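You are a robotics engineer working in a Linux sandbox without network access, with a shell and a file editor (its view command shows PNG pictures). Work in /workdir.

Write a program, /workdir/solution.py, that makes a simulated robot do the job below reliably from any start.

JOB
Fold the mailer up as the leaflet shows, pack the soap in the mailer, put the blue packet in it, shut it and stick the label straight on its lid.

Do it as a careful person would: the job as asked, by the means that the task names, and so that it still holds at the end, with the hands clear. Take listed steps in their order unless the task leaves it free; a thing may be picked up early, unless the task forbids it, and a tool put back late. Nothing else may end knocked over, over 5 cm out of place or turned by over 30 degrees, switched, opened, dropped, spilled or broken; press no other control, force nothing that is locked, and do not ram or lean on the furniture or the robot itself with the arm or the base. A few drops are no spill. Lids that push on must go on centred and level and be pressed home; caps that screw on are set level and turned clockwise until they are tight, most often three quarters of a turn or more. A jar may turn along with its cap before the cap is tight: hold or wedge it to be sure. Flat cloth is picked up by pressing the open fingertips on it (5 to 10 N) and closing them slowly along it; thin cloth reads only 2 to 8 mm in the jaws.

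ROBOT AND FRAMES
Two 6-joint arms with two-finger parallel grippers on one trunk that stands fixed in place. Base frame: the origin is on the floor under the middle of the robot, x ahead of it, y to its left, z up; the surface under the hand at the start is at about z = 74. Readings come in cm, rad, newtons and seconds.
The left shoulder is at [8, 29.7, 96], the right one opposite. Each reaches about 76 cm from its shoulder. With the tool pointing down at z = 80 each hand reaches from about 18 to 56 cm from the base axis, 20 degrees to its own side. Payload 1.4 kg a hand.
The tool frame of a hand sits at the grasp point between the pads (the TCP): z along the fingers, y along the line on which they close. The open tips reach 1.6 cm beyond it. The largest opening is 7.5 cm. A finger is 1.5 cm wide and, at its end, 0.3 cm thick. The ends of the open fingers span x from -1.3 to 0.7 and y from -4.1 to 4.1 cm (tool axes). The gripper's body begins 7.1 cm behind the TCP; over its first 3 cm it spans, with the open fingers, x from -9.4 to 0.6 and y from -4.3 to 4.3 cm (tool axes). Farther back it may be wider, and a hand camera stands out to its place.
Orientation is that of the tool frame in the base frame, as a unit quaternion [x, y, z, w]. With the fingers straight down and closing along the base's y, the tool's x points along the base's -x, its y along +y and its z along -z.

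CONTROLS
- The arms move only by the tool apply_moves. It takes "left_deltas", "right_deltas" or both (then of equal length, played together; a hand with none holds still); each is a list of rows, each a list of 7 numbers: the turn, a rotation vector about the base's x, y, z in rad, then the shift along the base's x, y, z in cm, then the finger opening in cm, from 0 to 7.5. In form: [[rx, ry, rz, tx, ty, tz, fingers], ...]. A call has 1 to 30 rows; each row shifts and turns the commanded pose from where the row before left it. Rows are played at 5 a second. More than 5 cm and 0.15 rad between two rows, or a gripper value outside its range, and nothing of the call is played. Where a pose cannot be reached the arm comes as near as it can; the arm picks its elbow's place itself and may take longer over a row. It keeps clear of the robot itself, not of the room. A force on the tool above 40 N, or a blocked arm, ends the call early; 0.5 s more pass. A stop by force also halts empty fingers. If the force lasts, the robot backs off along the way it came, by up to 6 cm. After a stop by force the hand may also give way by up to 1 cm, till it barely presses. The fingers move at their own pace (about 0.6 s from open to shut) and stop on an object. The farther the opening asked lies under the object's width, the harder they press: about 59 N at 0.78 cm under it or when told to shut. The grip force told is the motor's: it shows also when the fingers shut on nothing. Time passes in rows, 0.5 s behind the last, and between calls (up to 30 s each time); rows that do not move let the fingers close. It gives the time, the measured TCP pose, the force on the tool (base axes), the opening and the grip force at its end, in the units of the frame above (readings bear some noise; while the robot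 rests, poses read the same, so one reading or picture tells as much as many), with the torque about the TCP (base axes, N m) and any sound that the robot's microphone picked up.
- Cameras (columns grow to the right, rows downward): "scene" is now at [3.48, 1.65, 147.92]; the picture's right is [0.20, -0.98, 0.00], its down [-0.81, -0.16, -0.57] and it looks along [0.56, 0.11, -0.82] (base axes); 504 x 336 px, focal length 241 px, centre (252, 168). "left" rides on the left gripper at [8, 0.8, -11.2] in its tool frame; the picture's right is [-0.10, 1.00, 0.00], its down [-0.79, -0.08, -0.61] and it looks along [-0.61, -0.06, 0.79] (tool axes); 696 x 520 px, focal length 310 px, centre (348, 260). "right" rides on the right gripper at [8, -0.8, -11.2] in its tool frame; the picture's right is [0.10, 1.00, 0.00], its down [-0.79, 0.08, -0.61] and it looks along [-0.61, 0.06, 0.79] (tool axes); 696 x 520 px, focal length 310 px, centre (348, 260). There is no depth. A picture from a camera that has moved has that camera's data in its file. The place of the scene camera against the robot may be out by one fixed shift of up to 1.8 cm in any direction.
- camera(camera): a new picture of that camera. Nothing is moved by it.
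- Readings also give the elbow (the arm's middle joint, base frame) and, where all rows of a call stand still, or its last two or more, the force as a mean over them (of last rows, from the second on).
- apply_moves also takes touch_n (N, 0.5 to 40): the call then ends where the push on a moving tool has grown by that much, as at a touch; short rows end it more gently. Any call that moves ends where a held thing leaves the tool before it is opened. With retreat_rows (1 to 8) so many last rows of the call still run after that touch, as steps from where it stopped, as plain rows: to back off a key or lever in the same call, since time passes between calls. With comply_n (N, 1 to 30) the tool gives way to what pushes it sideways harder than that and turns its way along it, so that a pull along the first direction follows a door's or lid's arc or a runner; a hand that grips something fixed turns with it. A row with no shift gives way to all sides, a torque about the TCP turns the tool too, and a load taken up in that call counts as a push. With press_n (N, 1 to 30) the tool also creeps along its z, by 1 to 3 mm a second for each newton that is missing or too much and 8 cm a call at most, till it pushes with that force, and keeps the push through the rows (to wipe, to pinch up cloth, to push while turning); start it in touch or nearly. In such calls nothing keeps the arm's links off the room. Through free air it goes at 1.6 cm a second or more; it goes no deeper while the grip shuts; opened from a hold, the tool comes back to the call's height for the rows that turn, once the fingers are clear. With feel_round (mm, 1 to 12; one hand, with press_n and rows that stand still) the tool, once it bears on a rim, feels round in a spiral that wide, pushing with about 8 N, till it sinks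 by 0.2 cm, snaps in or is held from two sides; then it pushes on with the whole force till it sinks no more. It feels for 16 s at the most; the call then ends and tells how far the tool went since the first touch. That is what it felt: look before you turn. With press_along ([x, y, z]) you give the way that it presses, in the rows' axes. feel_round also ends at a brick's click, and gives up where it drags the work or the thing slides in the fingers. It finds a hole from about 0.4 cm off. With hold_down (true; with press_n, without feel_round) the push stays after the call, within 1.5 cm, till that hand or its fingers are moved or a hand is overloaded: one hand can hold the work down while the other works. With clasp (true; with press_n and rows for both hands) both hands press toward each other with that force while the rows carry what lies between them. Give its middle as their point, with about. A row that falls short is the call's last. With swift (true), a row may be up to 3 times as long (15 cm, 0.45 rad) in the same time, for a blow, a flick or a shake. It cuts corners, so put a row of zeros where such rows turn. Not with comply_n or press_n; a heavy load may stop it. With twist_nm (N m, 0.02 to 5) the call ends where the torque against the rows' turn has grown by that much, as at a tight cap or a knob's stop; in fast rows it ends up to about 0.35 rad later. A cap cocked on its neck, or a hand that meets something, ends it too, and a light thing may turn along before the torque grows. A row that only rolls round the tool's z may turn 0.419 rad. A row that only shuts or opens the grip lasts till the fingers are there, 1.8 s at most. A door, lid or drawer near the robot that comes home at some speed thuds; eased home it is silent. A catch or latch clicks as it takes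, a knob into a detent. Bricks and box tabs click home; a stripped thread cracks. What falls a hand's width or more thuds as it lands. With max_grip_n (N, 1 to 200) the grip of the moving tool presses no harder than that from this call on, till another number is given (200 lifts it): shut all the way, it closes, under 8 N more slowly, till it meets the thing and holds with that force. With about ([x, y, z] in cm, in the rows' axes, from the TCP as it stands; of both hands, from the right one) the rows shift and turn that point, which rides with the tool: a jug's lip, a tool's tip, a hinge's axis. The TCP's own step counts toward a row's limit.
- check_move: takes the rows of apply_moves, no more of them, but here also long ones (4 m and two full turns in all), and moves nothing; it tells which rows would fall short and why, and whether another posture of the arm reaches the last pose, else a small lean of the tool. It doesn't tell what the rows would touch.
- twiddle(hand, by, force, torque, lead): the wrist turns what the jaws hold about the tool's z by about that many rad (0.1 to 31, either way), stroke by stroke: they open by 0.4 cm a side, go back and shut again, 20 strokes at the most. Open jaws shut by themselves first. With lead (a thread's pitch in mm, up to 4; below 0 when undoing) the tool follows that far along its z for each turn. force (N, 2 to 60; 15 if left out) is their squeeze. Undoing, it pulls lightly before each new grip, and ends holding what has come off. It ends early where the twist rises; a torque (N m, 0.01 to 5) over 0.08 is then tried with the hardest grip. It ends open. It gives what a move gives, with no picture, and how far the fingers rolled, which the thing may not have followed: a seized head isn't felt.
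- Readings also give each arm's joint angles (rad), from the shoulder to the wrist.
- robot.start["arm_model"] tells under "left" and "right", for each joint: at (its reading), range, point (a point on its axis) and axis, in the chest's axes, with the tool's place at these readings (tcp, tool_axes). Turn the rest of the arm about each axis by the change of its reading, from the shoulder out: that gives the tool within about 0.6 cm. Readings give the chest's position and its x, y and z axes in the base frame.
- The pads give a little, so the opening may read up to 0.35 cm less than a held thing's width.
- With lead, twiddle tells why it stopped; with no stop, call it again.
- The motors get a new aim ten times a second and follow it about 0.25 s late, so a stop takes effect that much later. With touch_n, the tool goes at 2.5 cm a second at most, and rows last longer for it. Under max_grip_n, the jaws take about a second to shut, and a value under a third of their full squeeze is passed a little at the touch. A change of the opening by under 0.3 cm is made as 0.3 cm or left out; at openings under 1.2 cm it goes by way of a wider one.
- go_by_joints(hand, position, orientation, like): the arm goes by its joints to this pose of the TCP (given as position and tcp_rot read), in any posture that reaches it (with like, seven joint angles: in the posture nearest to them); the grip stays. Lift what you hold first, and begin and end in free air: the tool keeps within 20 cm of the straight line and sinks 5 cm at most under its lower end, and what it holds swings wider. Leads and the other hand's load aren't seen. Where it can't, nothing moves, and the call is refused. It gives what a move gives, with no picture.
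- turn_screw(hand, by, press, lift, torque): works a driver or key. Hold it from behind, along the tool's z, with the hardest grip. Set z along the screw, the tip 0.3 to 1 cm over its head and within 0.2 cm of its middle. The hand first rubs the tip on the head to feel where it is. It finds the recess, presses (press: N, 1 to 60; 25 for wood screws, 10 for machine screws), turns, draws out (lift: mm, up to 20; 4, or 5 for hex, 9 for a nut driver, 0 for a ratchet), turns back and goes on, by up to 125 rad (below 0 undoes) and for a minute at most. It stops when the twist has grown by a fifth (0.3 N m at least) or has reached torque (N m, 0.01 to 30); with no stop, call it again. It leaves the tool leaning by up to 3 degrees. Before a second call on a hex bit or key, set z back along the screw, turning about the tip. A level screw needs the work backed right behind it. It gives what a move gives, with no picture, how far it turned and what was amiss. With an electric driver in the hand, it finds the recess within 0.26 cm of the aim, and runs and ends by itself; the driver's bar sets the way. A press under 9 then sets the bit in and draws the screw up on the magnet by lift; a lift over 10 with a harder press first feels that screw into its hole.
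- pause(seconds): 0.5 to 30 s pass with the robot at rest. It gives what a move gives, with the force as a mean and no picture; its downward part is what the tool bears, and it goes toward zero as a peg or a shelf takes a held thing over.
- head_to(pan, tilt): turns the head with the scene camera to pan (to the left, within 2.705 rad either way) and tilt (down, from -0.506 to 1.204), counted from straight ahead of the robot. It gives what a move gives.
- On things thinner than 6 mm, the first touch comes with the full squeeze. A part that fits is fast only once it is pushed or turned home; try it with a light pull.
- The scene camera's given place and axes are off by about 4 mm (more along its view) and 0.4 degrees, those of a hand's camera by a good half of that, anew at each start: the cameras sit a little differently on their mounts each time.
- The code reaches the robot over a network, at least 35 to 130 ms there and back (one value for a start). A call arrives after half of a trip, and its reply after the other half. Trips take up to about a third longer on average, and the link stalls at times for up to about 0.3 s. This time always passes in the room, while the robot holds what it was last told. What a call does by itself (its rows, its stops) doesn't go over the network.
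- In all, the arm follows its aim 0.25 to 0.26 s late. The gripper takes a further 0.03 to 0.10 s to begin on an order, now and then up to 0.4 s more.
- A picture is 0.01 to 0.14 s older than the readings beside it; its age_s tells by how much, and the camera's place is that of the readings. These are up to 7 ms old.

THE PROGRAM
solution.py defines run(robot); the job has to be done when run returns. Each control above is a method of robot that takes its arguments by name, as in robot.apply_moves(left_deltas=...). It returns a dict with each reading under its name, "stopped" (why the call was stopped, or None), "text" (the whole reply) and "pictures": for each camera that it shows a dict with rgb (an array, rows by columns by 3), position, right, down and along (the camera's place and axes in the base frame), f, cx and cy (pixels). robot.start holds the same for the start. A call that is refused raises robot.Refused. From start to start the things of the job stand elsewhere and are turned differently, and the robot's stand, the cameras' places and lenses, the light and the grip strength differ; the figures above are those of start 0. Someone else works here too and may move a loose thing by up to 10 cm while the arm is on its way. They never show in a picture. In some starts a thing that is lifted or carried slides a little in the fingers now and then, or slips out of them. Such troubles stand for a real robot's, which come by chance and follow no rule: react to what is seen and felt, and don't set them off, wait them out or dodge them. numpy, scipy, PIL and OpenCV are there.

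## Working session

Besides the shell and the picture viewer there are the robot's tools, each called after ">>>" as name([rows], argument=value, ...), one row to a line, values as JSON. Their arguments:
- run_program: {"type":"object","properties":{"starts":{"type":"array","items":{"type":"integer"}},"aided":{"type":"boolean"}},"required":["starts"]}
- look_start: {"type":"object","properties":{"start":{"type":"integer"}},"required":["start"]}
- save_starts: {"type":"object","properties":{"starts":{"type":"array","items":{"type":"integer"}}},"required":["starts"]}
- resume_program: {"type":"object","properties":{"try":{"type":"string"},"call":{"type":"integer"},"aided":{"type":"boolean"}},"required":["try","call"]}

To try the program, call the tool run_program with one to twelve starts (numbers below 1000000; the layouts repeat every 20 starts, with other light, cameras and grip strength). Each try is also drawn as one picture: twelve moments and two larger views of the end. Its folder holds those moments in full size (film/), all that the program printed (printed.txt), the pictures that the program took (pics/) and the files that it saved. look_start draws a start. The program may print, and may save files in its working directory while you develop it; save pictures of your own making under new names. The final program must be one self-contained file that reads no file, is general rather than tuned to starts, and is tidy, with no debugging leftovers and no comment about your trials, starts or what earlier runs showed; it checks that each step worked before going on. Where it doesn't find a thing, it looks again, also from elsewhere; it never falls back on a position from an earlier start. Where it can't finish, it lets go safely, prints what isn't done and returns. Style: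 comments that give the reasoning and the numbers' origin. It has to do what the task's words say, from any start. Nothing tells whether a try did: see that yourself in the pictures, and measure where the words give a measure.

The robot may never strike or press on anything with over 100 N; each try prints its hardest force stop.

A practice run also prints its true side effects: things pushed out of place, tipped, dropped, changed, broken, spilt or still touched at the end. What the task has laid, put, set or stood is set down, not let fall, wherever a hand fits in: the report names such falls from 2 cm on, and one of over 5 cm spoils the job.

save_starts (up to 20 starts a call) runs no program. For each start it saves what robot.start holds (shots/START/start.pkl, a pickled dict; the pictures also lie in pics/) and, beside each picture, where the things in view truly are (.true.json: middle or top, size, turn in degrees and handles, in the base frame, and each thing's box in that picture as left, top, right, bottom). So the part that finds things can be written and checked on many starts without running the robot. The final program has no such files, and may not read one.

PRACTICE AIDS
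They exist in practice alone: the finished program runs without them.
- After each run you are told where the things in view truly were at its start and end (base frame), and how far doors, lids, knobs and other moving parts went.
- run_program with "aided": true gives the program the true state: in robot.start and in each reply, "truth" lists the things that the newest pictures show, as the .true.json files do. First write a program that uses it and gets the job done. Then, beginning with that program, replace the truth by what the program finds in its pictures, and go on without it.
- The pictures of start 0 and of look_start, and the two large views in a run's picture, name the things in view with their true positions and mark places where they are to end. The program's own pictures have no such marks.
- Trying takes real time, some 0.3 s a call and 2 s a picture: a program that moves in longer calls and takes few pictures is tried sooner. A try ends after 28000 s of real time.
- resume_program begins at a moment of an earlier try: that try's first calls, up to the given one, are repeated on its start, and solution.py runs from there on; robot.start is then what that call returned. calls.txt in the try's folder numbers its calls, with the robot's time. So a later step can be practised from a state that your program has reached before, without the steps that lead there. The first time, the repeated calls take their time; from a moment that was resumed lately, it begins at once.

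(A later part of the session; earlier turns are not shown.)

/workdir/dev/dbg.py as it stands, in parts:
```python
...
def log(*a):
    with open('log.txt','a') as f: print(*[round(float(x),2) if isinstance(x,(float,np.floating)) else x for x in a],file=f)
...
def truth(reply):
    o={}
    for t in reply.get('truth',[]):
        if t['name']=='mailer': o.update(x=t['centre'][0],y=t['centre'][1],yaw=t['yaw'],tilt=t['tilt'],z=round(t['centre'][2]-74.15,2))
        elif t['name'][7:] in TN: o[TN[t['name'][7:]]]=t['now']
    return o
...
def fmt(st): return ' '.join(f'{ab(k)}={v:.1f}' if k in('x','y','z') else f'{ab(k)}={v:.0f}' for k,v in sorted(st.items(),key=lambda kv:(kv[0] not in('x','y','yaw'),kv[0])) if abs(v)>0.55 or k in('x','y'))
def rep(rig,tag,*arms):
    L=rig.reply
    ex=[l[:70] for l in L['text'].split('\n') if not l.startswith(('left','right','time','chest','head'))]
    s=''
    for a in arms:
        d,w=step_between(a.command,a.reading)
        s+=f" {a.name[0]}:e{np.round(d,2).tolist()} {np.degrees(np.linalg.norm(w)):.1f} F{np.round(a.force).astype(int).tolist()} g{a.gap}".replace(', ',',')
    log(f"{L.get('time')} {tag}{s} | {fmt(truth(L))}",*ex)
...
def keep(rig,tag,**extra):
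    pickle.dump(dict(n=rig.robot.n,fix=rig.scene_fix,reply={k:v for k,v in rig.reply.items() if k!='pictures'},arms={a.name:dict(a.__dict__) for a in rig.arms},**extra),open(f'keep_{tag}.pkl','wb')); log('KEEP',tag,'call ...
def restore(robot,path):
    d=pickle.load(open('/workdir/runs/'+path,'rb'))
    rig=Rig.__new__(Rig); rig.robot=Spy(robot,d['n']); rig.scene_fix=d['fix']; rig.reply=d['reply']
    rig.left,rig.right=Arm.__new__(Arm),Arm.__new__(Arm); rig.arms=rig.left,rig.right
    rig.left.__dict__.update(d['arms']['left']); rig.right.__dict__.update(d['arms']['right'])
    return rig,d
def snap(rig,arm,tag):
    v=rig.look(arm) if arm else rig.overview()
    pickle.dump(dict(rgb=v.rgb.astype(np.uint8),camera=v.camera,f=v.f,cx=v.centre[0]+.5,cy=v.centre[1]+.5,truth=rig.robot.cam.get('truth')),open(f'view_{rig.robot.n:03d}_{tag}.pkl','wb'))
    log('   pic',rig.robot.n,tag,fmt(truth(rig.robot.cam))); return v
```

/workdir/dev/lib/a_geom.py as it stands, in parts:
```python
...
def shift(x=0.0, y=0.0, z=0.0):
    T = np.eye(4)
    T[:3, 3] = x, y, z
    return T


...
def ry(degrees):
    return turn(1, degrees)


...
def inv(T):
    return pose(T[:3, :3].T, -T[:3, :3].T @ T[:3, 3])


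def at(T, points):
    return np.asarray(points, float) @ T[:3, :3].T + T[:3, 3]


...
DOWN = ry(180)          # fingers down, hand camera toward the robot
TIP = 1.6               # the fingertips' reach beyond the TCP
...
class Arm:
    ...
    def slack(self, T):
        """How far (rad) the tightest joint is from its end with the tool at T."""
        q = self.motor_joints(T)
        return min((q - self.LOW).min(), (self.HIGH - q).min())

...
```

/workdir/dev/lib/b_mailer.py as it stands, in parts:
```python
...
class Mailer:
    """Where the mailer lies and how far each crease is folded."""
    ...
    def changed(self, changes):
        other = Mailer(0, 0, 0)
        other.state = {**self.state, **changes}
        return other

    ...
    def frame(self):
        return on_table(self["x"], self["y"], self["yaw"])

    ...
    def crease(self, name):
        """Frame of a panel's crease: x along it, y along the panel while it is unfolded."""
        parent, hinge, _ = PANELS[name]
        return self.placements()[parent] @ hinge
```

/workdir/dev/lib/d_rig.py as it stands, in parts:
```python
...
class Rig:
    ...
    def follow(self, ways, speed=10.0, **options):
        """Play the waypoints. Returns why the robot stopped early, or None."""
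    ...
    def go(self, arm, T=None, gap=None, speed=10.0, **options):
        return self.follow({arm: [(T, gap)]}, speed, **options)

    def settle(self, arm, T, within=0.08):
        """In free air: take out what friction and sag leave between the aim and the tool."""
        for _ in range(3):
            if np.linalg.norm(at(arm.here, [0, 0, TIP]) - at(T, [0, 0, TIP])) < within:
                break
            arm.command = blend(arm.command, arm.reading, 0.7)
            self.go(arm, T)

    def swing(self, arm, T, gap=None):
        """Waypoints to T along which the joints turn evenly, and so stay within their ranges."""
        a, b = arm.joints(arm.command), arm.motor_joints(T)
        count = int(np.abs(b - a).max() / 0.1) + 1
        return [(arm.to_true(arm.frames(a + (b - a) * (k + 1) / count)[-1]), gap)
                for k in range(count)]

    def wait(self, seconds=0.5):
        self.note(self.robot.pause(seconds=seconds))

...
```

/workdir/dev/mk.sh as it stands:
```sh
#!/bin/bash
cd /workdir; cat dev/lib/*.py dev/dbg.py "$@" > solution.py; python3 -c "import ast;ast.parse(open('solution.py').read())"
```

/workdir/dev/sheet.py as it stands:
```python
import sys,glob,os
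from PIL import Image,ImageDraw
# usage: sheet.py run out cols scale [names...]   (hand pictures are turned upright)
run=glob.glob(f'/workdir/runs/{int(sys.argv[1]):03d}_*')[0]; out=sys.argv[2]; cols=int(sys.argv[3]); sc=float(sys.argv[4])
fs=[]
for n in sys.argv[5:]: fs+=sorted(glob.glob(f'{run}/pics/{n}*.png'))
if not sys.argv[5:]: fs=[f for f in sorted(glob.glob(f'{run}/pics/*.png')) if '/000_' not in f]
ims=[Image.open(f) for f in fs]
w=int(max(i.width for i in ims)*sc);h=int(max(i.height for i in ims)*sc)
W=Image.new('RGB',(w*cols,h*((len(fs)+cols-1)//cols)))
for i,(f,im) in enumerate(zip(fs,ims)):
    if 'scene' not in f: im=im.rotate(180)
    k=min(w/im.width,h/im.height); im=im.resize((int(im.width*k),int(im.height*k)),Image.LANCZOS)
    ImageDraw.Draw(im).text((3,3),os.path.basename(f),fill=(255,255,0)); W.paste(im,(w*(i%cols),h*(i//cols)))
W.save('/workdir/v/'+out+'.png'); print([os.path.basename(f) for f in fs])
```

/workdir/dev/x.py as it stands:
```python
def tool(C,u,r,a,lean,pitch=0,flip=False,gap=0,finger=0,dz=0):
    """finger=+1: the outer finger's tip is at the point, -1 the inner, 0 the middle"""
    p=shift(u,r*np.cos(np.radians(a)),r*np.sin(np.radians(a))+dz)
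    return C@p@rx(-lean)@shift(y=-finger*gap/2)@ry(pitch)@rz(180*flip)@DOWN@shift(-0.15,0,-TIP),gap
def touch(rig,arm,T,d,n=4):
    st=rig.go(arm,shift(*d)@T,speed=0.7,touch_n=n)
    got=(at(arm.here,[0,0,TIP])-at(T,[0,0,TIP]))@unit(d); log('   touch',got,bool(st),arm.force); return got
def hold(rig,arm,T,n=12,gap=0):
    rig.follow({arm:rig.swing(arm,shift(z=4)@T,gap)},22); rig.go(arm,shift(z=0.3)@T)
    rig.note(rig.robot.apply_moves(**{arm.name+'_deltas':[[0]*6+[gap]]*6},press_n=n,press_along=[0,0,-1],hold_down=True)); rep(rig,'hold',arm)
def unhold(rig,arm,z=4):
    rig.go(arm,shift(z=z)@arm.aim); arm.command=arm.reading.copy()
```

>>> resume_program(try="011_start3", call=37, aided=true)

```text
start 3: the program ran to its end; ended at 150 s after 41 calls; force stops 0; side effects: pk box is still touched; picture: runs/015_start3/film.png
truly, at the start (base frame, cm): mailer middle [37.1, 0.1, 74.1], turned -84.0 degrees; soap middle [57.1, 25.3, 74.9], turned -99.0 degrees; mailer inside top [37.5, 0.1, 74.3], turned -84.0 degrees; blue packet middle [35.8, 36.7, 74.8], turned -66.0 degrees; label middle [54.3, -26.1, 81.5], turned -86.0 degrees; mailer right front ear middle [30.6, -11.9, 74.1], turned to -0.0 degrees (shut 90.0, open 0.0); mailer right outer wall middle [38.3, -11.8, 74.1], turned to -0.0 degrees (shut 90.0, open 0.0); mailer front wall middle [29.3, -0.7, 74.1], turned to 0.0 degrees (shut 90.0, open 0.0); mailer right wall top middle [38.7, -14.8, 74.1], turned to -0.0 degrees (shut 90.0, open 0.0); mailer right inner wall middle [39.0, -17.7, 74.1], turned to 0.0 degrees (shut 90.0, open 0.0); mailer right back ear middle [45.9, -10.2, 74.1], turned to 0.0 degrees (shut 90.0, open 0.0); mailer left inner wall middle [35.2,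 17.9, 74.1], turned to -0.0 degrees (shut 90.0, open 0.0); mailer back wall middle [44.8, 0.9, 74.1], turned to -0.0 degrees (shut 90.0, open 0.0); mailer left wall top middle [35.5, 15.0, 74.1], turned to -0.0 degrees (shut 90.0, open 0.0); mailer left outer wall middle [35.8, 12.0, 74.1], turned to -0.0 degrees (shut 90.0, open 0.0); mailer left front ear middle [28.3, 10.4, 74.1], turned to -0.0 degrees (shut 90.0, open 0.0)
truly, at the end (base frame, cm): mailer middle [37.1, 0.1, 74.1], turned -84.0 degrees; soap middle [57.1, 25.3, 74.9], turned -99.0 degrees; mailer inside top [37.5, 0.1, 74.3], turned -84.0 degrees; label middle [54.3, -26.1, 81.5], turned -86.0 degrees; mailer right inner wall middle [39.0, -17.7, 74.3], turned to 1.0 degrees (shut 90.0, open 0.0); mailer left outer wall middle [35.8, 12.0, 74.2], turned to 0.0 degrees (shut 90.0, open 0.0); mailer back wall middle [44.9, 0.9, 74.1], turned to 0.0 degrees (shut 90.0, open 0.0); mailer right wall top middle [38.7, -14.8, 74.2], turned to 0.8 degrees (shut 90.0, open 0.0); mailer front wall middle [29.4, -0.8, 74.1], turned to 0.0 degrees (shut 90.0, open 0.0); mailer left back ear middle [43.5, 12.0, 74.2], turned to 0.0 degrees (shut 90.0, open 0.0); mailer left front ear middle [28.3, 10.4, 74.2], turned to 0.0 degrees (shut 90.0, open 0.0); mailer right outer wall middle [38.4, -11.9, 74.2], turned to 0.3 degrees (shut 90.0, open 0.0); mailer left wall top middle [35.5, 15.0, 74.2], turned to -0.0 degrees (shut 90.0, open 0.0); mailer right back ear middle [45.9, -10.3, 74.2], turned to 0.0 degrees (shut 90.0, open 0.0); mailer right front ear middle [30.7, -11.9, 74.2], turned to 0.0 degrees (shut 90.0, open 0.0); mailer left inner wall middle [35.2, 17.8, 74.2], turned to -0.0 degrees (shut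 90.0, open 0.0)
truly, parts that move: mailer right front ear turns from 90 (shut) to 0 (open) degrees: -0 at the start, -0 to -0 on the way, 0 at the end; mailer right outer wall turns from 90 (shut) to 0 (open) degrees: -0 at the start, -0 to 13.2 on the way, 0.3 at the end; mailer front wall turns from 90 (shut) to 0 (open) degrees: 0 at the start, 0 to 0 on the way, 0 at the end; mailer right wall top turns from 90 (shut) to 0 (open) degrees: -0 at the start, -0 to 9 on the way, 0.8 at the end; mailer right inner wall turns from 90 (shut) to 0 (open) degrees: 0 at the start, -0.1 to 8 on the way, 1 at the end; mailer right back ear turns from 90 (shut) to 0 (open) degrees: 0 at the start, 0 to 0 on the way, 0 at the end; mailer left inner wall turns from 90 (shut) to 0 (open) degrees: -0 at the start, -0 to -0 on the way, -0 at the end; mailer back wall turns from 90 (shut) to 0 (open) degrees: -0 at the start, -0 to -0 on the way, 0 at the end
```

```bash
cd /workdir; dev/lg
```

```text
runs/015_start3
93.1 hold l:e[-0.14,0.0,-0.14] 0.7 F[-3,3,18] g0.0 | x=37.1 y=0.1 yaw=-84
0.85 [[ -0.99  -0.1   -0.04  39.85]
 [ -0.11   0.9    0.42 -20.34]
 [ -0.     0.42  -0.91  76.23]
 [  0.     0.     0.     1.  ]]
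   touch 0.8 True [1.5 0.4 1.2]
101.2 down r:e[0.03,0.07,0.02] 0.4 F[-1,-1,0] g3.0 | x=37.1 y=0.1 yaw=-84
102.8 push r:e[0.0,-0.71,-0.15] 1.9 F[2,-5,4] g3.02 | x=37.1 y=0.1 yaw=-84
   pic 47 a x=37.1 y=0.1 yaw=-84
103.8 lift2 r:e[-0.0,-0.72,-0.42] 2.8 F[1,-4,-1] g3.03 | x=37.1 y=0.1 yaw=-84
     {'inner+': -0.0, 'rim+': -0.0, 'side+': 0.2} [-0.07, 0.01, -0.03]
104.7 lift4 r:e[-0.01,-0.73,-0.48] 2.7 F[0,-3,0] g3.03 | x=37.1 y=0.1 yaw=-84 side+=2
     {'inner+': 0.2, 'rim+': 0.4, 'side+': 1.5} [-0.07, -0.04, 0.01]
105.7 lift7 r:e[0.02,-0.76,-0.55] 2.8 F[1,-3,1] g3.02 | x=37.1 y=0.1 yaw=-84 inner+=1 rim+=2 side+=3
     {'inner+': 1.4, 'rim+': 1.7, 'side+': 2.6} [-0.1, 0.04, 0.0]
106.8 lift10 r:e[-0.02,-0.81,-0.65] 3.2 F[1,-3,0] g3.03 | x=37.1 y=0.1 yaw=-84 inner+=3 rim+=3 side+=3
     {'inner+': 2.7, 'rim+': 3.1, 'side+': 3.4} [-0.09, -0.01, -0.02]
108.0 lift15 r:e[0.0,-0.0,-0.17] 0.6 F[0,-1,-1] g3.0 | x=37.1 y=0.1 yaw=-84 inner+=1 rim+=1
     {'inner+': 0.9, 'rim+': 0.8, 'side+': 0.3} [-0.01, 0.0, 0.04]
109.5 lift22 r:e[-0.01,0.06,-0.25] 0.5 F[0,0,-1] g3.0 | x=37.1 y=0.1 yaw=-84 inner+=1 rim+=1
     {'inner+': 0.9, 'rim+': 0.8, 'side+': 0.3} [-0.02, 0.03, -0.04]
   pic 54 a x=37.1 y=0.1 yaw=-84 inner+=1 rim+=1
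111.3 off r:e[0.07,0.08,-0.07] 0.5 F[0,1,0] g3.0 | x=37.1 y=0.1 yaw=-84 inner+=1 rim+=1
114.9 +3 | x=37.1 y=0.1 yaw=-84 inner+=1 rim+=1
118.6 down r:e[0.02,-0.03,0.06] 0.5 F[1,1,1] g3.0 | x=37.1 y=0.1 yaw=-84 inner+=1 rim+=1
120.2 push r:e[-0.03,-0.74,-0.12] 1.8 F[2,-4,4] g3.02 | x=37.1 y=0.1 yaw=-84 inner+=1 rim+=1
121.1 lift2 r:e[-0.02,-0.76,-0.33] 2.3 F[0,-2,-1] g3.02 | x=37.1 y=0.1 yaw=-84 inner+=1 rim+=1 side+=1
     {'inner+': 0.8, 'rim+': 0.7, 'side+': 0.6} [-0.06, 0.01, 0.0]
122.0 lift4 r:e[-0.03,-0.77,-0.38] 2.5 F[-1,-3,0] g3.02 | x=37.1 y=0.1 yaw=-84 inner+=1 rim+=1 side+=2
     {'inner+': 0.8, 'rim+': 0.8, 'side+': 2.3} [-0.13, -0.02, -0.06]
123.0 lift7 r:e[-0.01,-0.76,-0.52] 2.9 F[1,-3,-1] g3.03 | x=37.1 y=0.1 yaw=-84 inner+=1 rim+=2 side+=3
     {'inner+': 1.4, 'rim+': 1.8, 'side+': 3.3} [-0.11, -0.01, -0.04]
124.0 lift10 r:e[-0.02,-0.8,-0.57] 2.7 F[0,-3,-1] g3.02 | x=37.1 y=0.1 yaw=-84 inner+=3 rim+=3 side+=4
     {'inner+': 2.7, 'rim+': 3.2, 'side+': 4.5} [-0.08, -0.02, -0.01]
125.3 lift15 r:e[-0.07,-0.61,-0.4] 2.3 F[0,-2,0] g3.02 | x=37.1 y=0.1 yaw=-84 inner+=6 rim+=6 side+=8
     {'inner+': 5.8, 'rim+': 6.5, 'side+': 8.3} [-0.07, -0.03, -0.02]
126.7 lift22 r:e[-0.04,-0.42,-0.35] 1.8 F[0,-1,-2] g3.01 | x=37.1 y=0.1 yaw=-84 inner+=8 rim+=9 side+=13
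     {'inner+': 8.0, 'rim+': 9.0, 'side+': 13.2} [0.0, -0.04, -0.02]
   pic 65 a x=37.1 y=0.1 yaw=-84 inner+=8 rim+=9 side+=13
128.5 off r:e[-0.0,0.01,-0.07] 0.4 F[0,1,-1] g3.0 | x=37.1 y=0.1 yaw=-84
132.1 +3 | x=37.1 y=0.1 yaw=-84
135.8 down r:e[-0.04,-0.1,0.19] 0.5 F[0,0,0] g3.0 | x=37.1 y=0.1 yaw=-84
137.5 push r:e[-0.08,-0.77,-0.11] 2.0 F[2,-4,0] g3.02 | x=37.1 y=0.1 yaw=-84
138.4 lift2 r:e[-0.07,-0.78,-0.25] 2.4 F[1,-3,0] g3.02 | x=37.1 y=0.1 yaw=-84 side+=1
     {'inner+': -0.1, 'rim+': 0.0, 'side+': 1.0} [-0.04, -0.03, 0.01]
139.2 lift4 r:e[-0.08,-0.79,-0.34] 2.7 F[1,-2,0] g3.02 | x=37.1 y=0.1 yaw=-84 rim+=1 side+=2
     {'inner+': 0.4, 'rim+': 0.6, 'side+': 1.8} [-0.07, 0.03, -0.03]
140.3 lift7 r:e[-0.08,-0.82,-0.45] 2.7 F[-2,-4,0] g3.02 | x=37.1 y=0.1 yaw=-84 inner+=2 rim+=2 side+=3
     {'inner+': 1.7, 'rim+': 1.9, 'side+': 3.1} [-0.09, 0.0, 0.0]
141.3 lift10 r:e[-0.05,-0.78,-0.33] 2.9 F[2,-1,-2] g3.01 | x=37.1 y=0.1 yaw=-84 inner+=3 rim+=3 side+=2
     {'inner+': 2.6, 'rim+': 2.8, 'side+': 2.4} [0.04, 0.03, 0.0]
142.6 lift15 r:e[-0.09,-0.0,0.01] 0.4 F[1,1,-1] g3.0 | x=37.1 y=0.1 yaw=-84 inner+=1 rim+=1
     {'inner+': 1.0, 'rim+': 0.8, 'side+': 0.3} [-0.03, -0.01, -0.02]
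144.0 lift22 r:e[-0.06,-0.03,0.01] 0.4 F[2,0,-1] g3.0 | x=37.1 y=0.1 yaw=-84 inner+=1 rim+=1
     {'inner+': 1.0, 'rim+': 0.8, 'side+': 0.3} [-0.01, 0.03, 0.01]
   pic 76 a x=37.1 y=0.1 yaw=-84 inner+=1 rim+=1
145.8 off r:e[-0.06,0.04,-0.01] 0.3 F[2,0,1] g3.0 | x=37.1 y=0.1 yaw=-84 inner+=1 rim+=1
149.5 +3 | x=37.1 y=0.1 yaw=-84 inner+=1 rim+=1
KEEP side call 78
```

```bash
cd /workdir; cat > dev/e.py <<'EOF'
def run(robot):
    rig,d=restore(robot,'011_start3/keep_cal.pkl'); m=Mailer(0,0,0).changed(d['m']); L,R=rig.arms
    hold(rig,L,m.frame@shift(-3,0,0.3)@ry(-25)@DOWN@shift(z=-TIP),n=20)
    C=m.crease('side+'); k=dict(pitch=0,flip=False); lean=25; u=0
    T,g=tool(C,u,11.7,0,lean,gap=3,finger=1,**k)
    if R.slack(T)<0: k['flip']=True; T,g=tool(C,u,11.7,0,lean,gap=3,finger=1,**k)
    log(k)
    rig.follow({R:rig.swing(R,shift(z=4)@T,3)},22); rig.go(R,shift(z=0.8)@T); rig.settle(R,shift(z=0.8)@T)
    z0=0.8-touch(rig,R,shift(z=0.8)@T,[0,0,-1.4])
    dz=z0+0.1
    P=lambda r,a,lean,g=3,f=1: tool(C,u,r,a,lean,gap=g,finger=f,dz=dz,**k)
    for att in range(3):
        rig.follow({R:[P(12,2,lean),P(11.7,0,lean),(None,None)]},4); rep(rig,f'down',R)
        r=10.3
        rig.follow({R:[P(r,0,lean)]},1.5); rep(rig,'push',R)
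        rig.follow({R:[P(r,a,lean+a*0.55) for a in (8,16,24,33)]},10); rep(rig,f'lift',R)
        if truth(rig.reply).get('side+',0)>4: break
    else: return
    rig.follow({R:[P(7,33,50),P(3.5,33,55)]},5); rep(rig,f'in',R)
    rig.follow({R:[P(3.5,35,55,0,0)]*4},max_grip_n=20); rep(rig,'grip',R)
    unhold(rig,L); rig.go(L,m.frame@shift(-17,-4,10)@ry(-35)@DOWN); snap(rig,L,'a'); rig.wait(); keep(rig,'pinch',m=m.state,dz=dz)
    cur=35
    for A,wait in((60,0),(90,0),(90,15),(110,0),(130,0),(130,15),(150,0)):
        rig.follow({R:[P(3.5,a,90-a,0,0) for a in np.linspace(cur,A,8)]})
        if wait: rig.wait(wait)
        rep(rig,f'fold{A}',R); log(rig.reply['right_wrist_torque'],R.slack(R.aim))
        rig.follow({R:[P(3.5,A,90-A,3,0)]*3}); rep(rig,'rel')
        a=A
        while a-truth(rig.reply)['side+']>3 and a>45:
            a-=12; rig.follow({R:[P(3.5,a,90-a,3,0)]})
        rep(rig,f'rest {a}')
        rig.wait(8); rep(rig,'+8')
        cur=a; t=truth(rig.reply)
        m=m.changed(dict(x=d['m']['x']+t['x']-37.1,y=d['m']['y']+t['y']-0.1)); C=m.crease('side+')
        rig.follow({R:[P(3.5,cur,90-cur,0,0)]*4})
    snap(rig,L,'a')
EOF
dev/mk.sh dev/x.py dev/e.py
```

```text
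(no output)
```

>>> resume_program(try="011_start3", call=37, aided=true)

```text
start 3: the program ran to its end; ended at 115 s after 16 calls; force stops 0; side effects: pk box is still touched; picture: runs/016_start3/film.png
truly, at the start (base frame, cm): mailer middle [37.1, 0.1, 74.1], turned -84.0 degrees; soap middle [57.1, 25.3, 74.9], turned -99.0 degrees; mailer inside top [37.5, 0.1, 74.3], turned -84.0 degrees; blue packet middle [35.8, 36.7, 74.8], turned -66.0 degrees; label middle [54.3, -26.1, 81.5], turned -86.0 degrees; mailer right front ear middle [30.6, -11.9, 74.1], turned to -0.0 degrees (shut 90.0, open 0.0); mailer right outer wall middle [38.3, -11.8, 74.1], turned to -0.0 degrees (shut 90.0, open 0.0); mailer front wall middle [29.3, -0.7, 74.1], turned to 0.0 degrees (shut 90.0, open 0.0); mailer right wall top middle [38.7, -14.8, 74.1], turned to -0.0 degrees (shut 90.0, open 0.0); mailer right inner wall middle [39.0, -17.7, 74.1], turned to 0.0 degrees (shut 90.0, open 0.0); mailer right back ear middle [45.9, -10.2, 74.1], turned to 0.0 degrees (shut 90.0, open 0.0); mailer left inner wall middle [35.2, 17.9, 74.1], turned to -0.0 degrees (shut 90.0, open 0.0); mailer back wall middle [44.8, 0.9, 74.1], turned to -0.0 degrees (shut 90.0, open 0.0); mailer left wall top middle [35.5, 15.0, 74.1], turned to -0.0 degrees (shut 90.0, open 0.0); mailer left outer wall middle [35.8, 12.0, 74.1], turned to -0.0 degrees (shut 90.0, open 0.0); mailer left front ear middle [28.3, 10.4, 74.1], turned to -0.0 degrees (shut 90.0, open 0.0)
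truly, at the end (base frame, cm): mailer middle [37.1, 0.1, 74.1], turned -84.0 degrees; soap middle [57.1, 25.3, 74.9], turned -99.0 degrees; mailer inside top [37.5, 0.1, 74.3], turned -84.0 degrees; blue packet middle [35.8, 36.7, 74.8], turned -66.0 degrees; label middle [54.3, -26.1, 81.5], turned -86.0 degrees; mailer right inner wall middle [39.0, -17.7, 74.2], turned to 0.7 degrees (shut 90.0, open 0.0); mailer right wall top middle [38.7, -14.8, 74.2], turned to 0.6 degrees (shut 90.0, open 0.0); mailer left outer wall middle [35.8, 12.0, 74.1], turned to 0.0 degrees (shut 90.0, open 0.0); mailer back wall middle [44.9, 0.9, 74.1], turned to 0.0 degrees (shut 90.0, open 0.0); mailer front wall middle [29.4, -0.7, 74.1], turned to 0.0 degrees (shut 90.0, open 0.0); mailer right outer wall middle [38.4, -11.8, 74.2], turned to 0.1 degrees (shut 90.0, open 0.0); mailer left back ear middle [43.5, 12.1, 74.1], turned to 0.0 degrees (shut 90.0, open 0.0); mailer left front ear middle [28.3, 10.4, 74.1], turned to 0.0 degrees (shut 90.0, open 0.0); mailer left wall top middle [35.5, 15.0, 74.2], turned to -0.0 degrees (shut 90.0, open 0.0); mailer right back ear middle [45.9, -10.3, 74.2], turned to 0.0 degrees (shut 90.0, open 0.0); mailer right front ear middle [30.7, -11.9, 74.2], turned to 0.0 degrees (shut 90.0, open 0.0)
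truly, parts that move: mailer right front ear turns from 90 (shut) to 0 (open) degrees: -0 at the start, -0 to -0 on the way, 0 at the end; mailer right outer wall turns from 90 (shut) to 0 (open) degrees: -0 at the start, -0 to 0.1 on the way, 0.1 at the end; mailer front wall turns from 90 (shut) to 0 (open) degrees: 0 at the start, 0 to 0 on the way, 0 at the end; mailer right wall top turns from 90 (shut) to 0 (open) degrees: -0 at the start, -0 to 0.6 on the way, 0.6 at the end; mailer right inner wall turns from 90 (shut) to 0 (open) degrees: 0 at the start, 0 to 0.7 on the way, 0.7 at the end; mailer right back ear turns from 90 (shut) to 0 (open) degrees: 0 at the start, 0 to 0 on the way, 0 at the end; mailer left inner wall turns from 90 (shut) to 0 (open) degrees: -0 at the start, -0 to -0 on the way, -0 at the end; mailer back wall turns from 90 (shut) to 0 (open) degrees: -0 at the start, -0 to -0 on the way, 0 at the end
```

```bash
cd /workdir; dev/lg
```

```text
runs/016_start3
93.1 hold l:e[-0.14,0.0,-0.14] 0.7 F[-3,3,18] g0.0 | x=37.1 y=0.1 yaw=-84
{'pitch': 0, 'flip': True}
   touch 0.8 True [0.2 0.  2.1]
100.6 down r:e[-0.01,-0.04,-0.04] 0.3 F[0,0,0] g3.0 | x=37.1 y=0.1 yaw=-84
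102.2 push r:e[-0.02,-0.78,-0.15] 2.1 F[2,-6,5] g3.03 | x=37.1 y=0.1 yaw=-84
103.7 lift r:e[-0.03,0.02,-0.09] 0.3 F[0,0,-1] g3.0 | x=37.1 y=0.1 yaw=-84 inner+=1
106.3 down r:e[0.03,0.05,0.15] 0.6 F[0,0,1] g3.0 | x=37.1 y=0.1 yaw=-84 inner+=1
108.0 push r:e[-0.03,-0.81,-0.15] 1.8 F[2,-6,6] g3.02 | x=37.1 y=0.1 yaw=-84
109.5 lift r:e[-0.03,0.03,-0.11] 0.2 F[0,0,-1] g3.0 | x=37.1 y=0.1 yaw=-84 inner+=1 rim+=1
112.1 down r:e[0.05,0.1,0.12] 0.5 F[-1,0,0] g3.0 | x=37.1 y=0.1 yaw=-84 inner+=1 rim+=1
113.8 push r:e[0.11,-0.8,-0.12] 2.0 F[1,-5,4] g3.03 | x=37.1 y=0.1 yaw=-84
115.3 lift r:e[0.05,-0.1,-0.06] 0.5 F[1,0,0] g3.0 | x=37.1 y=0.1 yaw=-84 inner+=1 rim+=1
```

```bash
cd /workdir; ls runs/015_start3/pics; python3 dev/sheet.py 15 a 2 1.0
```

```text
063_left.json
063_left.png
071_left.json
071_left.png
084_left.json
084_left.png
098_left.json
098_left.png
['063_left.png', '071_left.png', '084_left.png', '098_left.png']
```

View /workdir/v/a.png

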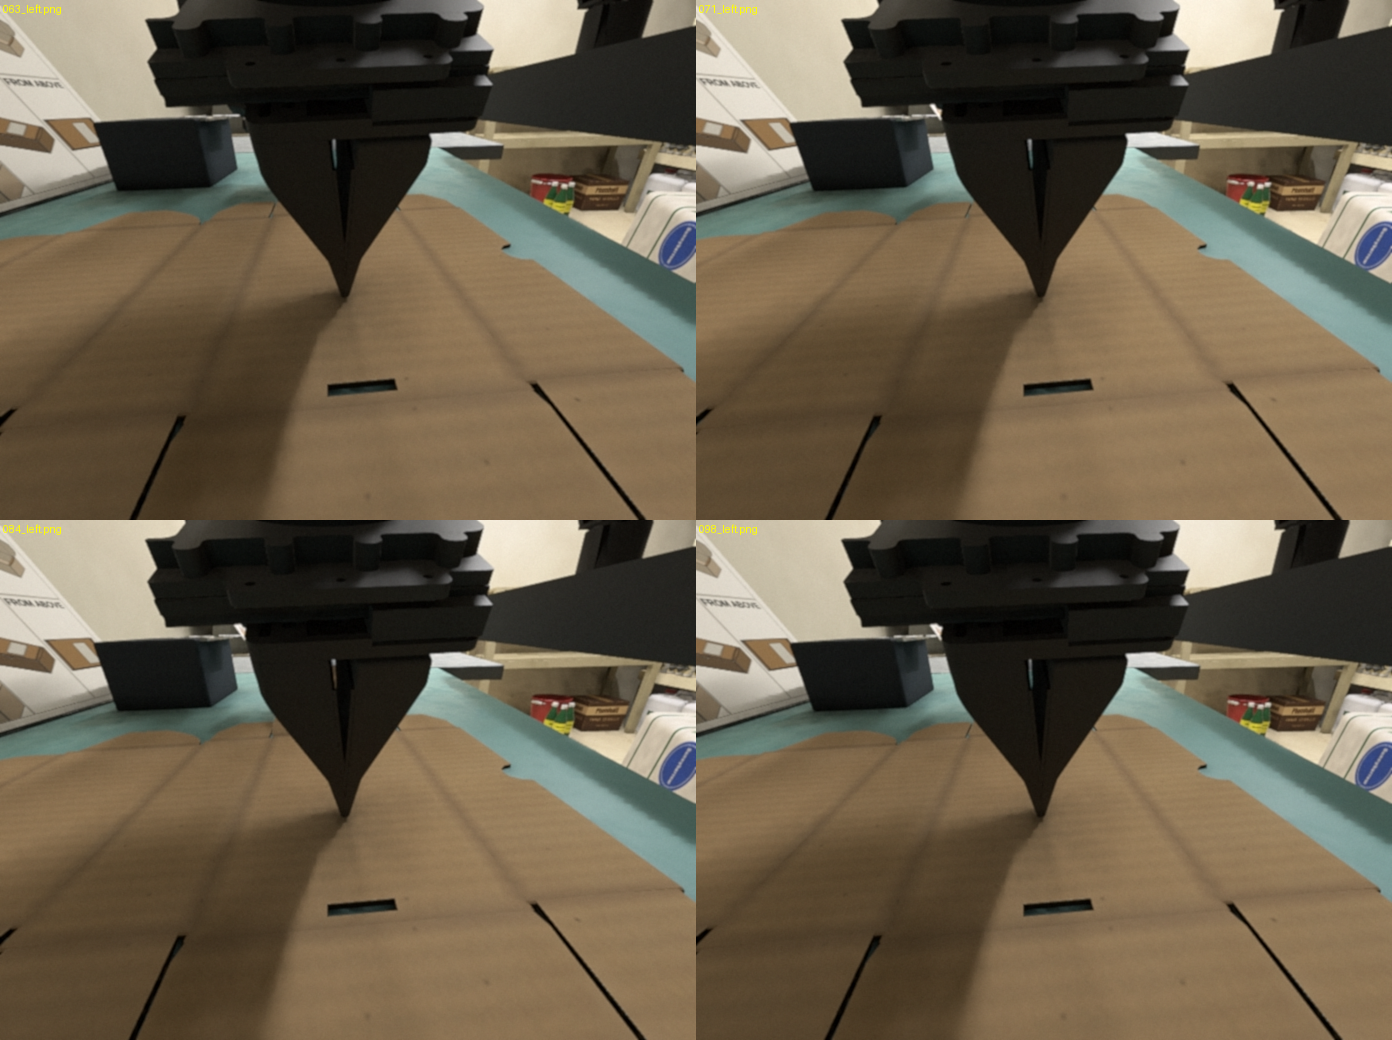

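```bash
cd /workdir; cat > dev/e.py <<'EOF'
def chain(t):
    a=np.radians(np.cumsum([t.get(k,0) for k in('side+','rim+','inner+')])); l=np.array([5.29,.69,5.05]); return l@np.cos(a),l@np.sin(a)
def run(robot):
    rig,d=restore(robot,'011_start3/keep_cal.pkl'); m=Mailer(0,0,0).changed(d['m']); L,R=rig.arms
    hold(rig,L,m.frame@shift(-3,0,0.3)@ry(-25)@DOWN@shift(z=-TIP),n=28,gap=7)
    C=m.crease('side+')
    for u,lean,pitch,comp in ((2.5,25,0,0.7),(2.5,25,0,1.5),(2.5,5,0,0.7),(2.5,5,0,1.5),(2.5,45,0,0.7),(2.5,45,0,1.5),(2.5,60,0,1.0),(0,5,0,1.5),(0,25,0,1.5),(2.5,25,20,1.5),(2.5,25,-20,1.5)):
        k=dict(pitch=pitch,flip=True)
        T,g=tool(C,u,11.6,0,lean,gap=3,finger=1,**k)
        rig.follow({R:rig.swing(R,shift(z=3)@T,3)},22); rig.go(R,shift(z=0.6)@T); rig.settle(R,shift(z=0.6)@T)
        rig.go(R,shift(z=-0.8)@T,speed=0.7,touch_n=4)
        tip=lambda: at(inv(C)@R.here,[0.15,-1.5,TIP])[1:]
        dz=tip()[1]
        P=lambda r,z: tool(C,u,r,0,lean,gap=3,finger=1,dz=dz+z,**k)
        rig.follow({R:[P(11.6,0.12),P(11.1,0.12),P(11.1-comp,0.12+0.2*comp)]},1.5)
        s=f'{u,lean,pitch,comp} z0={dz:.2f}'
        for z in (0,0.3,0.6,1,1.5,2,3,4):
            if z: rig.follow({R:[P(11.1-comp-z*z/16,0.12+0.2*comp+z)]},2)
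            c=chain(truth(rig.reply)); t=tip(); F=C[:3,:3].T@R.force
            s+=f'\n   tip {t[0]:.2f} {t[1]-dz:.2f} card {c[0]:.2f} {c[1]:.2f} F {F[1]:.0f} {F[2]:.0f}' if z in(0,1,3) else f' | tip {t[0]:.2f} {t[1]-dz:.2f} card {c[0]:.2f} {c[1]:.2f} F {F[1]:.0f} {F[2]:.0f}'
            if t[1]-dz>c[1]+0.6: break
        log(s,fmt({k:v for k,v in truth(rig.reply).items() if k in('x','y','yaw')}))
        rig.follow({R:[P(13,4)]},6)
EOF
dev/mk.sh dev/x.py dev/e.py
```

```text
(no output)
```

>>> resume_program(try="011_start3", call=37, aided=true)

```text
start 3: the program ran to its end; ended at 260 s after 133 calls; force stops 0; side effects: pk box is still touched; picture: runs/017_start3/film.png
truly, at the start (base frame, cm): mailer middle [37.1, 0.1, 74.1], turned -84.0 degrees; soap middle [57.1, 25.3, 74.9], turned -99.0 degrees; mailer inside top [37.5, 0.1, 74.3], turned -84.0 degrees; blue packet middle [35.8, 36.7, 74.8], turned -66.0 degrees; label middle [54.3, -26.1, 81.5], turned -86.0 degrees; mailer right front ear middle [30.6, -11.9, 74.1], turned to -0.0 degrees (shut 90.0, open 0.0); mailer right outer wall middle [38.3, -11.8, 74.1], turned to -0.0 degrees (shut 90.0, open 0.0); mailer front wall middle [29.3, -0.7, 74.1], turned to 0.0 degrees (shut 90.0, open 0.0); mailer right wall top middle [38.7, -14.8, 74.1], turned to -0.0 degrees (shut 90.0, open 0.0); mailer right inner wall middle [39.0, -17.7, 74.1], turned to 0.0 degrees (shut 90.0, open 0.0); mailer right back ear middle [45.9, -10.2, 74.1], turned to 0.0 degrees (shut 90.0, open 0.0); mailer left inner wall middle [35.2, 17.9, 74.1], turned to -0.0 degrees (shut 90.0, open 0.0); mailer back wall middle [44.8, 0.9, 74.1], turned to -0.0 degrees (shut 90.0, open 0.0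); mailer left wall top middle [35.5, 15.0, 74.1], turned to -0.0 degrees (shut 90.0, open 0.0); mailer left outer wall middle [35.8, 12.0, 74.1], turned to -0.0 degrees (shut 90.0, open 0.0); mailer left front ear middle [28.3, 10.4, 74.1], turned to -0.0 degrees (shut 90.0, open 0.0)
truly, at the end (base frame, cm): mailer middle [37.3, -0.1, 74.1], turned -84.0 degrees; soap middle [57.1, 25.3, 74.9], turned -99.0 degrees; mailer inside top [37.7, 0.0, 74.3], turned -84.0 degrees; blue packet middle [35.8, 36.7, 74.8], turned -66.0 degrees; label middle [54.3, -26.1, 81.5], turned -86.0 degrees; mailer right inner wall middle [39.1, -17.9, 74.2], turned to -0.2 degrees (shut 90.0, open 0.0); mailer left outer wall middle [36.1, 11.9, 74.2], turned to 0.0 degrees (shut 90.0, open 0.0); mailer back wall middle [45.1, 0.7, 74.2], turned to 0.0 degrees (shut 90.0, open 0.0); mailer front wall middle [29.6, -0.8, 74.2], turned to 0.0 degrees (shut 90.0, open 0.0); mailer right wall top middle [38.8, -15.0, 74.2], turned to -0.1 degrees (shut 90.0, open 0.0); mailer left back ear middle [43.8, 11.9, 74.2], turned to 0.0 degrees (shut 90.0, open 0.0); mailer left front ear middle [28.6, 10.3, 74.2], turned to 0.0 degrees (shut 90.0, open 0.0); mailer right outer wall middle [38.5, -12.0, 74.2], turned to 0.5 degrees (shut 90.0, open 0.0); mailer left wall top middle [35.8, 14.9, 74.2], turned to -0.0 degrees (shut 90.0, open 0.0); mailer right front ear middle [30.8, -12.0, 74.2], turned to -0.0 degrees (shut 90.0, open 0.0); mailer left inner wall middle [35.6, 17.7, 74.2], turned to -0.0 degrees (shut 90.0, open 0.0)
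truly, parts that move: mailer right front ear turns from 90 (shut) to 0 (open) degrees: -0 at the start, -0 to -0 on the way, -0 at the end; mailer right outer wall turns from 90 (shut) to 0 (open) degrees: -0 at the start, -0 to 12.5 on the way, 0.5 at the end; mailer front wall turns from 90 (shut) to 0 (open) degrees: 0 at the start, 0 to 0 on the way, 0 at the end; mailer right wall top turns from 90 (shut) to 0 (open) degrees: -0 at the start, -0.6 to 14.7 on the way, -0.1 at the end; mailer right inner wall turns from 90 (shut) to 0 (open) degrees: 0 at the start, -0.6 to 14 on the way, -0.2 at the end; mailer right back ear turns from 90 (shut) to 0 (open) degrees: 0 at the start, 0 to 0 on the way, 0 at the end; mailer left inner wall turns from 90 (shut) to 0 (open) degrees: -0 at the start, -0 to -0 on the way, -0 at the end; mailer back wall turns from 90 (shut) to 0 (open) degrees: -0 at the start, -0 to -0 on the way, 0 at the end
```

```bash
cd /workdir; dev/lg
```

```text
runs/017_start3
93.1 hold l:e[-0.07,0.15,-0.28] 0.7 F[-8,5,29] g6.99 | x=37.1 y=0.1 yaw=-84
(2.5, 25, 0, 0.7) z0=0.00
   tip 10.97 0.05 card 11.03 0.00 F 2 -0 | tip 10.99 0.25 card 11.03 0.17 F 2 0 | tip 10.97 0.50 card 11.02 0.43 F 3 1
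   tip 10.97 0.91 card 11.00 0.77 F 3 -0 | tip 10.44 1.55 card 11.02 0.33 F 1 -1 x=37.1 y=0.1 yaw=-84
(2.5, 25, 0, 1.5) z0=0.02
   tip 10.83 0.08 card 11.02 0.33 F 6 -0 | tip 10.85 0.27 card 11.02 0.49 F 6 -0 | tip 10.81 0.50 card 11.00 0.74 F 5 -0
   tip 10.82 0.94 card 10.96 1.18 F 3 -1 | tip 10.70 1.35 card 10.88 1.59 F 5 -1 | tip 10.63 1.83 card 10.78 2.08 F 6 -1
   tip 10.31 2.87 card 10.45 3.13 F 5 -0 | tip 9.79 3.88 card 9.96 4.28 F 4 0 x=37.1 y=0.1 yaw=-84
(2.5, 5, 0, 0.7) z0=-0.06
   tip 11.00 0.13 card 11.03 0.01 F 2 0 | tip 10.99 0.38 card 11.03 0.26 F 1 0 | tip 10.98 0.72 card 11.01 0.59 F 2 -1
   tip 10.93 1.10 card 10.98 0.96 F 1 -0 | tip 10.86 1.61 card 10.92 1.45 F 2 -1 | tip 10.56 2.09 card 11.03 0.15 F 1 -1 x=37.2 y=0.1 yaw=-84
(2.5, 5, 0, 1.5) z0=-0.08
   tip 10.87 0.35 card 11.03 0.25 F 5 -0 | tip 10.88 0.59 card 11.02 0.49 F 4 -0 | tip 10.86 0.88 card 11.00 0.77 F 5 -1
   tip 10.79 1.30 card 10.95 1.20 F 4 -1 | tip 10.74 1.80 card 10.87 1.69 F 5 1 | tip 10.62 2.31 card 10.76 2.18 F 5 -0
   tip 10.29 3.34 card 10.41 3.22 F 4 1 | tip 8.75 4.32 card 11.03 0.02 F -0 -2 x=37.2 y=0.0 yaw=-84
(2.5, 45, 0, 0.7) z0=0.08
   tip 11.01 0.04 card 11.03 0.02 F 5 3 | tip 11.03 0.06 card 11.03 0.02 F 5 1 | tip 10.93 0.28 card 11.03 0.00 F 3 0
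   tip 10.61 0.88 card 11.03 0.05 F 1 -1 x=37.2 y=0.0 yaw=-84
(2.5, 45, 0, 1.5) z0=0.10
   tip 10.90 -0.02 card 11.03 0.05 F 12 7 | tip 10.93 0.06 card 11.03 0.05 F 10 3 | tip 10.95 0.15 card 11.03 0.11 F 9 -0
   tip 10.95 0.45 card 11.02 0.42 F 8 0 | tip 9.81 1.52 card 11.03 0.22 F 0 -0 x=37.2 y=0.0 yaw=-84
(2.5, 60, 0, 1.0) z0=0.14
   tip 10.94 -0.05 card 11.03 0.17 F 9 5 | tip 10.97 0.04 card 11.03 0.17 F 10 3 | tip 11.02 0.12 card 11.03 0.21 F 8 0
   tip 11.01 0.34 card 11.02 0.39 F 7 1 | tip 10.23 1.37 card 11.03 0.22 F 1 -1 x=37.2 y=0.0 yaw=-84
(0, 5, 0, 1.5) z0=-0.08
   tip 11.21 0.42 card 11.02 0.34 F 6 1 | tip 11.18 0.56 card 11.02 0.46 F 6 -0 | tip 11.18 0.87 card 11.00 0.74 F 5 -1
   tip 11.15 1.24 card 10.96 1.09 F 6 0 | tip 11.07 1.71 card 10.88 1.57 F 5 0 | tip 10.98 2.28 card 10.77 2.09 F 4 -0
   tip 10.68 3.31 card 10.46 3.06 F 5 -0 | tip 9.20 4.33 card 11.03 0.06 F 0 0 x=37.3 y=0.0 yaw=-84
(0, 25, 0, 1.5) z0=0.00
   tip 11.25 0.01 card 11.03 0.00 F 7 0 | tip 11.26 0.12 card 11.03 0.04 F 8 -0 | tip 11.25 0.37 card 11.03 0.29 F 7 -1
   tip 11.24 0.81 card 11.00 0.69 F 7 -1 | tip 11.14 1.34 card 10.93 1.21 F 7 1 | tip 11.05 1.77 card 10.83 1.65 F 7 0
   tip 9.24 3.19 card 11.03 0.00 F -1 -0 x=37.3 y=0.0 yaw=-84
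(2.5, 25, 20, 1.5) z0=0.18
   tip 11.06 0.03 card 11.03 0.00 F 5 1 | tip 11.04 0.25 card 11.03 0.18 F 6 -0 | tip 11.03 0.57 card 11.02 0.51 F 5 -1
   tip 11.01 0.96 card 10.99 0.91 F 5 -2 | tip 10.97 1.54 card 10.91 1.47 F 5 -0 | tip 10.82 2.02 card 10.79 1.95 F 5 -0
   tip 10.50 2.93 card 10.47 2.87 F 5 1 | tip 10.03 3.91 card 10.00 3.83 F 5 1 x=37.3 y=0.0 yaw=-84
(2.5, 25, -20, 1.5) z0=0.34
   tip 11.13 0.04 card 11.03 0.09 F 7 2 | tip 11.12 0.18 card 11.03 0.23 F 6 1 | tip 11.11 0.49 card 11.02 0.55 F 6 -0
   tip 11.09 0.89 card 10.98 0.94 F 6 -1 | tip 11.04 1.39 card 10.91 1.44 F 6 0 | tip 10.95 1.88 card 10.80 1.93 F 6 0
   tip 10.68 2.82 card 10.50 2.89 F 5 0 | tip 10.03 3.87 card 9.93 4.11 F 6 1 x=37.3 y=-0.1 yaw=-84
```

```bash
cd /workdir; cat > dev/e.py <<'EOF'
def chain(t):
    a=np.radians(np.cumsum([t.get(k,0) for k in('side+','rim+','inner+')])); l=np.array([5.29,.69,5.05]); return l@np.cos(a),l@np.sin(a)
def run(robot):
    rig,d=restore(robot,'011_start3/keep_cal.pkl'); m=Mailer(0,0,0).changed(d['m']); L,R=rig.arms
    hold(rig,L,m.frame@shift(-3,0,0.3)@ry(-25)@DOWN@shift(z=-TIP),n=28,gap=7)
    C=m.crease('side+'); u=2.5; k=dict(pitch=0,flip=True); lean=8
    T,g=tool(C,u,11.6,0,lean,gap=3,finger=1,**k)
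    rig.follow({R:rig.swing(R,shift(z=3)@T,3)},22); rig.go(R,shift(z=0.6)@T); rig.settle(R,shift(z=0.6)@T)
    rig.go(R,shift(z=-0.8)@T,speed=0.7,touch_n=4)
    tip=lambda: at(inv(C)@R.here,[0.15,-1.5,TIP])[1:]
    dz=tip()[1]
    Q=lambda r,z,lean: tool(C,u,r,0,lean,gap=3,finger=1,dz=dz+z,**k)
    rig.follow({R:[Q(11.6,0.1,8),Q(11.1,0.1,8),Q(9.6,0.3,8)]},1.5)
    for w in ((9.6,1,15),(9.4,2,30),(9.4,2,45),(9.4,1.5,60),(8.5,1.2,65),(7,1.2,65),(5,1.2,65),(3.8,1.2,60)):
        rig.follow({R:[Q(*w)]},4)
        c=chain(truth(rig.reply)); t=tip(); F=C[:3,:3].T@R.force
        log(w,f'tip {t[0]:.2f} {t[1]-dz:.2f} card {c[0]:.2f} {c[1]:.2f} F {F[1]:.0f} {F[2]:.0f}',fmt(truth(rig.reply)))
    if c[1]<2: return
    P=lambda r,a,lean,g=3,f=1: tool(C,u,r,a,lean,gap=g,finger=f,dz=0.1,**k)
    rig.follow({R:[P(3.8,35,55,0,0)]*4},max_grip_n=20); rep(rig,'grip',R)
    unhold(rig,L); rig.go(L,m.frame@shift(-19,-4,10)@ry(-35)@DOWN); snap(rig,L,'a'); rig.wait(); keep(rig,'pinch',m=m.state,dz=dz)
    cur=35
    for A,wait in((60,0),(90,0),(90,15),(110,0),(130,0),(130,15),(150,0)):
        rig.follow({R:[P(3.8,a,90-a,0,0) for a in np.linspace(cur,A,8)]})
        if wait: rig.wait(wait)
        rep(rig,f'fold{A}',R); log(rig.reply['right_wrist_torque'],R.slack(R.aim))
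        rig.follow({R:[P(3.8,A,90-A,3,0)]*3}); rep(rig,'rel')
        a=A
        while a-truth(rig.reply)['side+']>3 and a>45:
            a-=12; rig.follow({R:[P(3.8,a,90-a,3,0)]})
        rep(rig,f'rest {a}')
        rig.wait(8); rep(rig,'+8')
        cur=a; t=truth(rig.reply)
        m=m.changed(dict(x=d['m']['x']+t['x']-37.1,y=d['m']['y']+t['y']-0.1)); C=m.crease('side+')
        rig.follow({R:[P(3.8,cur,90-cur,0,0)]*4})
    snap(rig,L,'a')
EOF
dev/mk.sh dev/x.py dev/e.py
```

```text
(no output)
```

>>> resume_program(try="011_start3", call=37, aided=true)

```text
start 3: the program ran to its end; ended at 115 s after 16 calls; force stops 1, the hardest at 40 N; side effects: pk box is still touched; picture: runs/018_start3/film.png
truly, at the start (base frame, cm): mailer middle [37.1, 0.1, 74.1], turned -84.0 degrees; soap middle [57.1, 25.3, 74.9], turned -99.0 degrees; mailer inside top [37.5, 0.1, 74.3], turned -84.0 degrees; blue packet middle [35.8, 36.7, 74.8], turned -66.0 degrees; label middle [54.3, -26.1, 81.5], turned -86.0 degrees; mailer right front ear middle [30.6, -11.9, 74.1], turned to -0.0 degrees (shut 90.0, open 0.0); mailer right outer wall middle [38.3, -11.8, 74.1], turned to -0.0 degrees (shut 90.0, open 0.0); mailer front wall middle [29.3, -0.7, 74.1], turned to 0.0 degrees (shut 90.0, open 0.0); mailer right wall top middle [38.7, -14.8, 74.1], turned to -0.0 degrees (shut 90.0, open 0.0); mailer right inner wall middle [39.0, -17.7, 74.1], turned to 0.0 degrees (shut 90.0, open 0.0); mailer right back ear middle [45.9, -10.2, 74.1], turned to 0.0 degrees (shut 90.0, open 0.0); mailer left inner wall middle [35.2, 17.9, 74.1], turned to -0.0 degrees (shut 90.0, open 0.0); mailer back wall middle [44.8, 0.9, 74.1], turned to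 -0.0 degrees (shut 90.0, open 0.0); mailer left wall top middle [35.5, 15.0, 74.1], turned to -0.0 degrees (shut 90.0, open 0.0); mailer left outer wall middle [35.8, 12.0, 74.1], turned to -0.0 degrees (shut 90.0, open 0.0); mailer left front ear middle [28.3, 10.4, 74.1], turned to -0.0 degrees (shut 90.0, open 0.0)
truly, at the end (base frame, cm): mailer middle [37.3, 3.3, 74.1], turned -86.0 degrees; soap middle [57.1, 25.3, 74.9], turned -99.0 degrees; mailer inside top [37.7, 3.3, 74.3], turned -86.0 degrees; blue packet middle [35.8, 36.7, 74.8], turned -66.0 degrees; label middle [54.5, -24.5, 81.5], turned -105.0 degrees; mailer right inner wall middle [38.6, -14.5, 74.2], turned to 0.0 degrees (shut 90.0, open 0.0); mailer right wall top middle [38.4, -11.7, 74.2], turned to -0.0 degrees (shut 90.0, open 0.0); mailer right outer wall middle [38.2, -8.7, 74.2], turned to 0.0 degrees (shut 90.0, open 0.0); mailer back wall middle [45.0, 3.9, 74.2], turned to 0.0 degrees (shut 90.0, open 0.0); mailer front wall middle [29.5, 2.7, 74.2], turned to 0.1 degrees (shut 90.0, open 0.0); mailer right front ear middle [30.5, -8.5, 74.2], turned to 0.1 degrees (shut 90.0, open 0.0); mailer left outer wall middle [36.3, 15.3, 74.2], turned to 0.1 degrees (shut 90.0, open 0.0); mailer right back ear middle [45.8, -7.3, 74.2], turned to 0.1 degrees (shut 90.0, open 0.0); mailer left back ear middle [44.0, 15.1, 74.2], turned to 0.1 degrees (shut 90.0, open 0.0); mailer left front ear middle [28.7, 13.9, 74.2], turned to 0.0 degrees (shut 90.0, open 0.0); mailer left wall top middle [36.1, 18.2, 74.2], turned to -0.0 degrees (shut 90.0, open 0.0)
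truly, parts that move: mailer right front ear turns from 90 (shut) to 0 (open) degrees: -0 at the start, -0 to 0.1 on the way, 0.1 at the end; mailer right outer wall turns from 90 (shut) to 0 (open) degrees: -0 at the start, -0 to 3.5 on the way, 0 at the end; mailer front wall turns from 90 (shut) to 0 (open) degrees: 0 at the start, 0 to 0.1 on the way, 0.1 at the end; mailer right wall top turns from 90 (shut) to 0 (open) degrees: -0 at the start, -0 to 4.3 on the way, -0 at the end; mailer right inner wall turns from 90 (shut) to 0 (open) degrees: 0 at the start, 0 to 4 on the way, 0 at the end; mailer right back ear turns from 90 (shut) to 0 (open) degrees: 0 at the start, 0 to 0.1 on the way, 0.1 at the end; mailer left inner wall turns from 90 (shut) to 0 (open) degrees: -0 at the start, -0 to -0 on the way, -0 at the end; mailer back wall turns from 90 (shut) to 0 (open) degrees: -0 at the start, -0 to -0 on the way, 0 at the end
```

```bash
cd /workdir; dev/lg
```

```text
runs/018_start3
93.1 hold l:e[-0.07,0.15,-0.28] 0.7 F[-8,5,29] g6.99 | x=37.1 y=0.1 yaw=-84
(9.6, 1, 15) tip 10.86 0.67 card 11.01 0.59 F 4 -1 x=37.1 y=0.1 yaw=-84 inner+=1 rim+=1 side+=2
(9.4, 2, 30) tip 10.79 1.46 card 10.91 1.43 F 5 0 x=37.1 y=0.1 yaw=-84 inner+=4 rim+=4 side+=4
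(9.4, 2, 45) tip 10.81 1.22 card 10.94 1.14 F 5 2 x=37.1 y=0.1 yaw=-84 inner+=4 rim+=4 side+=2
(9.4, 1.5, 60) tip 10.86 0.24 card 11.03 0.17 F 8 1 x=37.1 y=0.1 yaw=-84 inner+=1 rim+=1
(8.5, 1.2, 65) tip 10.19 0.19 card 11.03 0.16 F 17 6 x=37.2 y=0.6 yaw=-85 inner+=1 rim+=1
(7, 1.2, 65) tip 9.66 0.19 card 11.03 0.07 F -0 -0 x=37.3 y=2.3 yaw=-86
(5, 1.2, 65) tip 4.97 1.19 card 11.03 0.00 F 0 -1 x=37.3 y=3.3 yaw=-86
(3.8, 1.2, 60) tip 3.72 1.27 card 11.03 0.00 F 1 -1 x=37.3 y=3.3 yaw=-86
```

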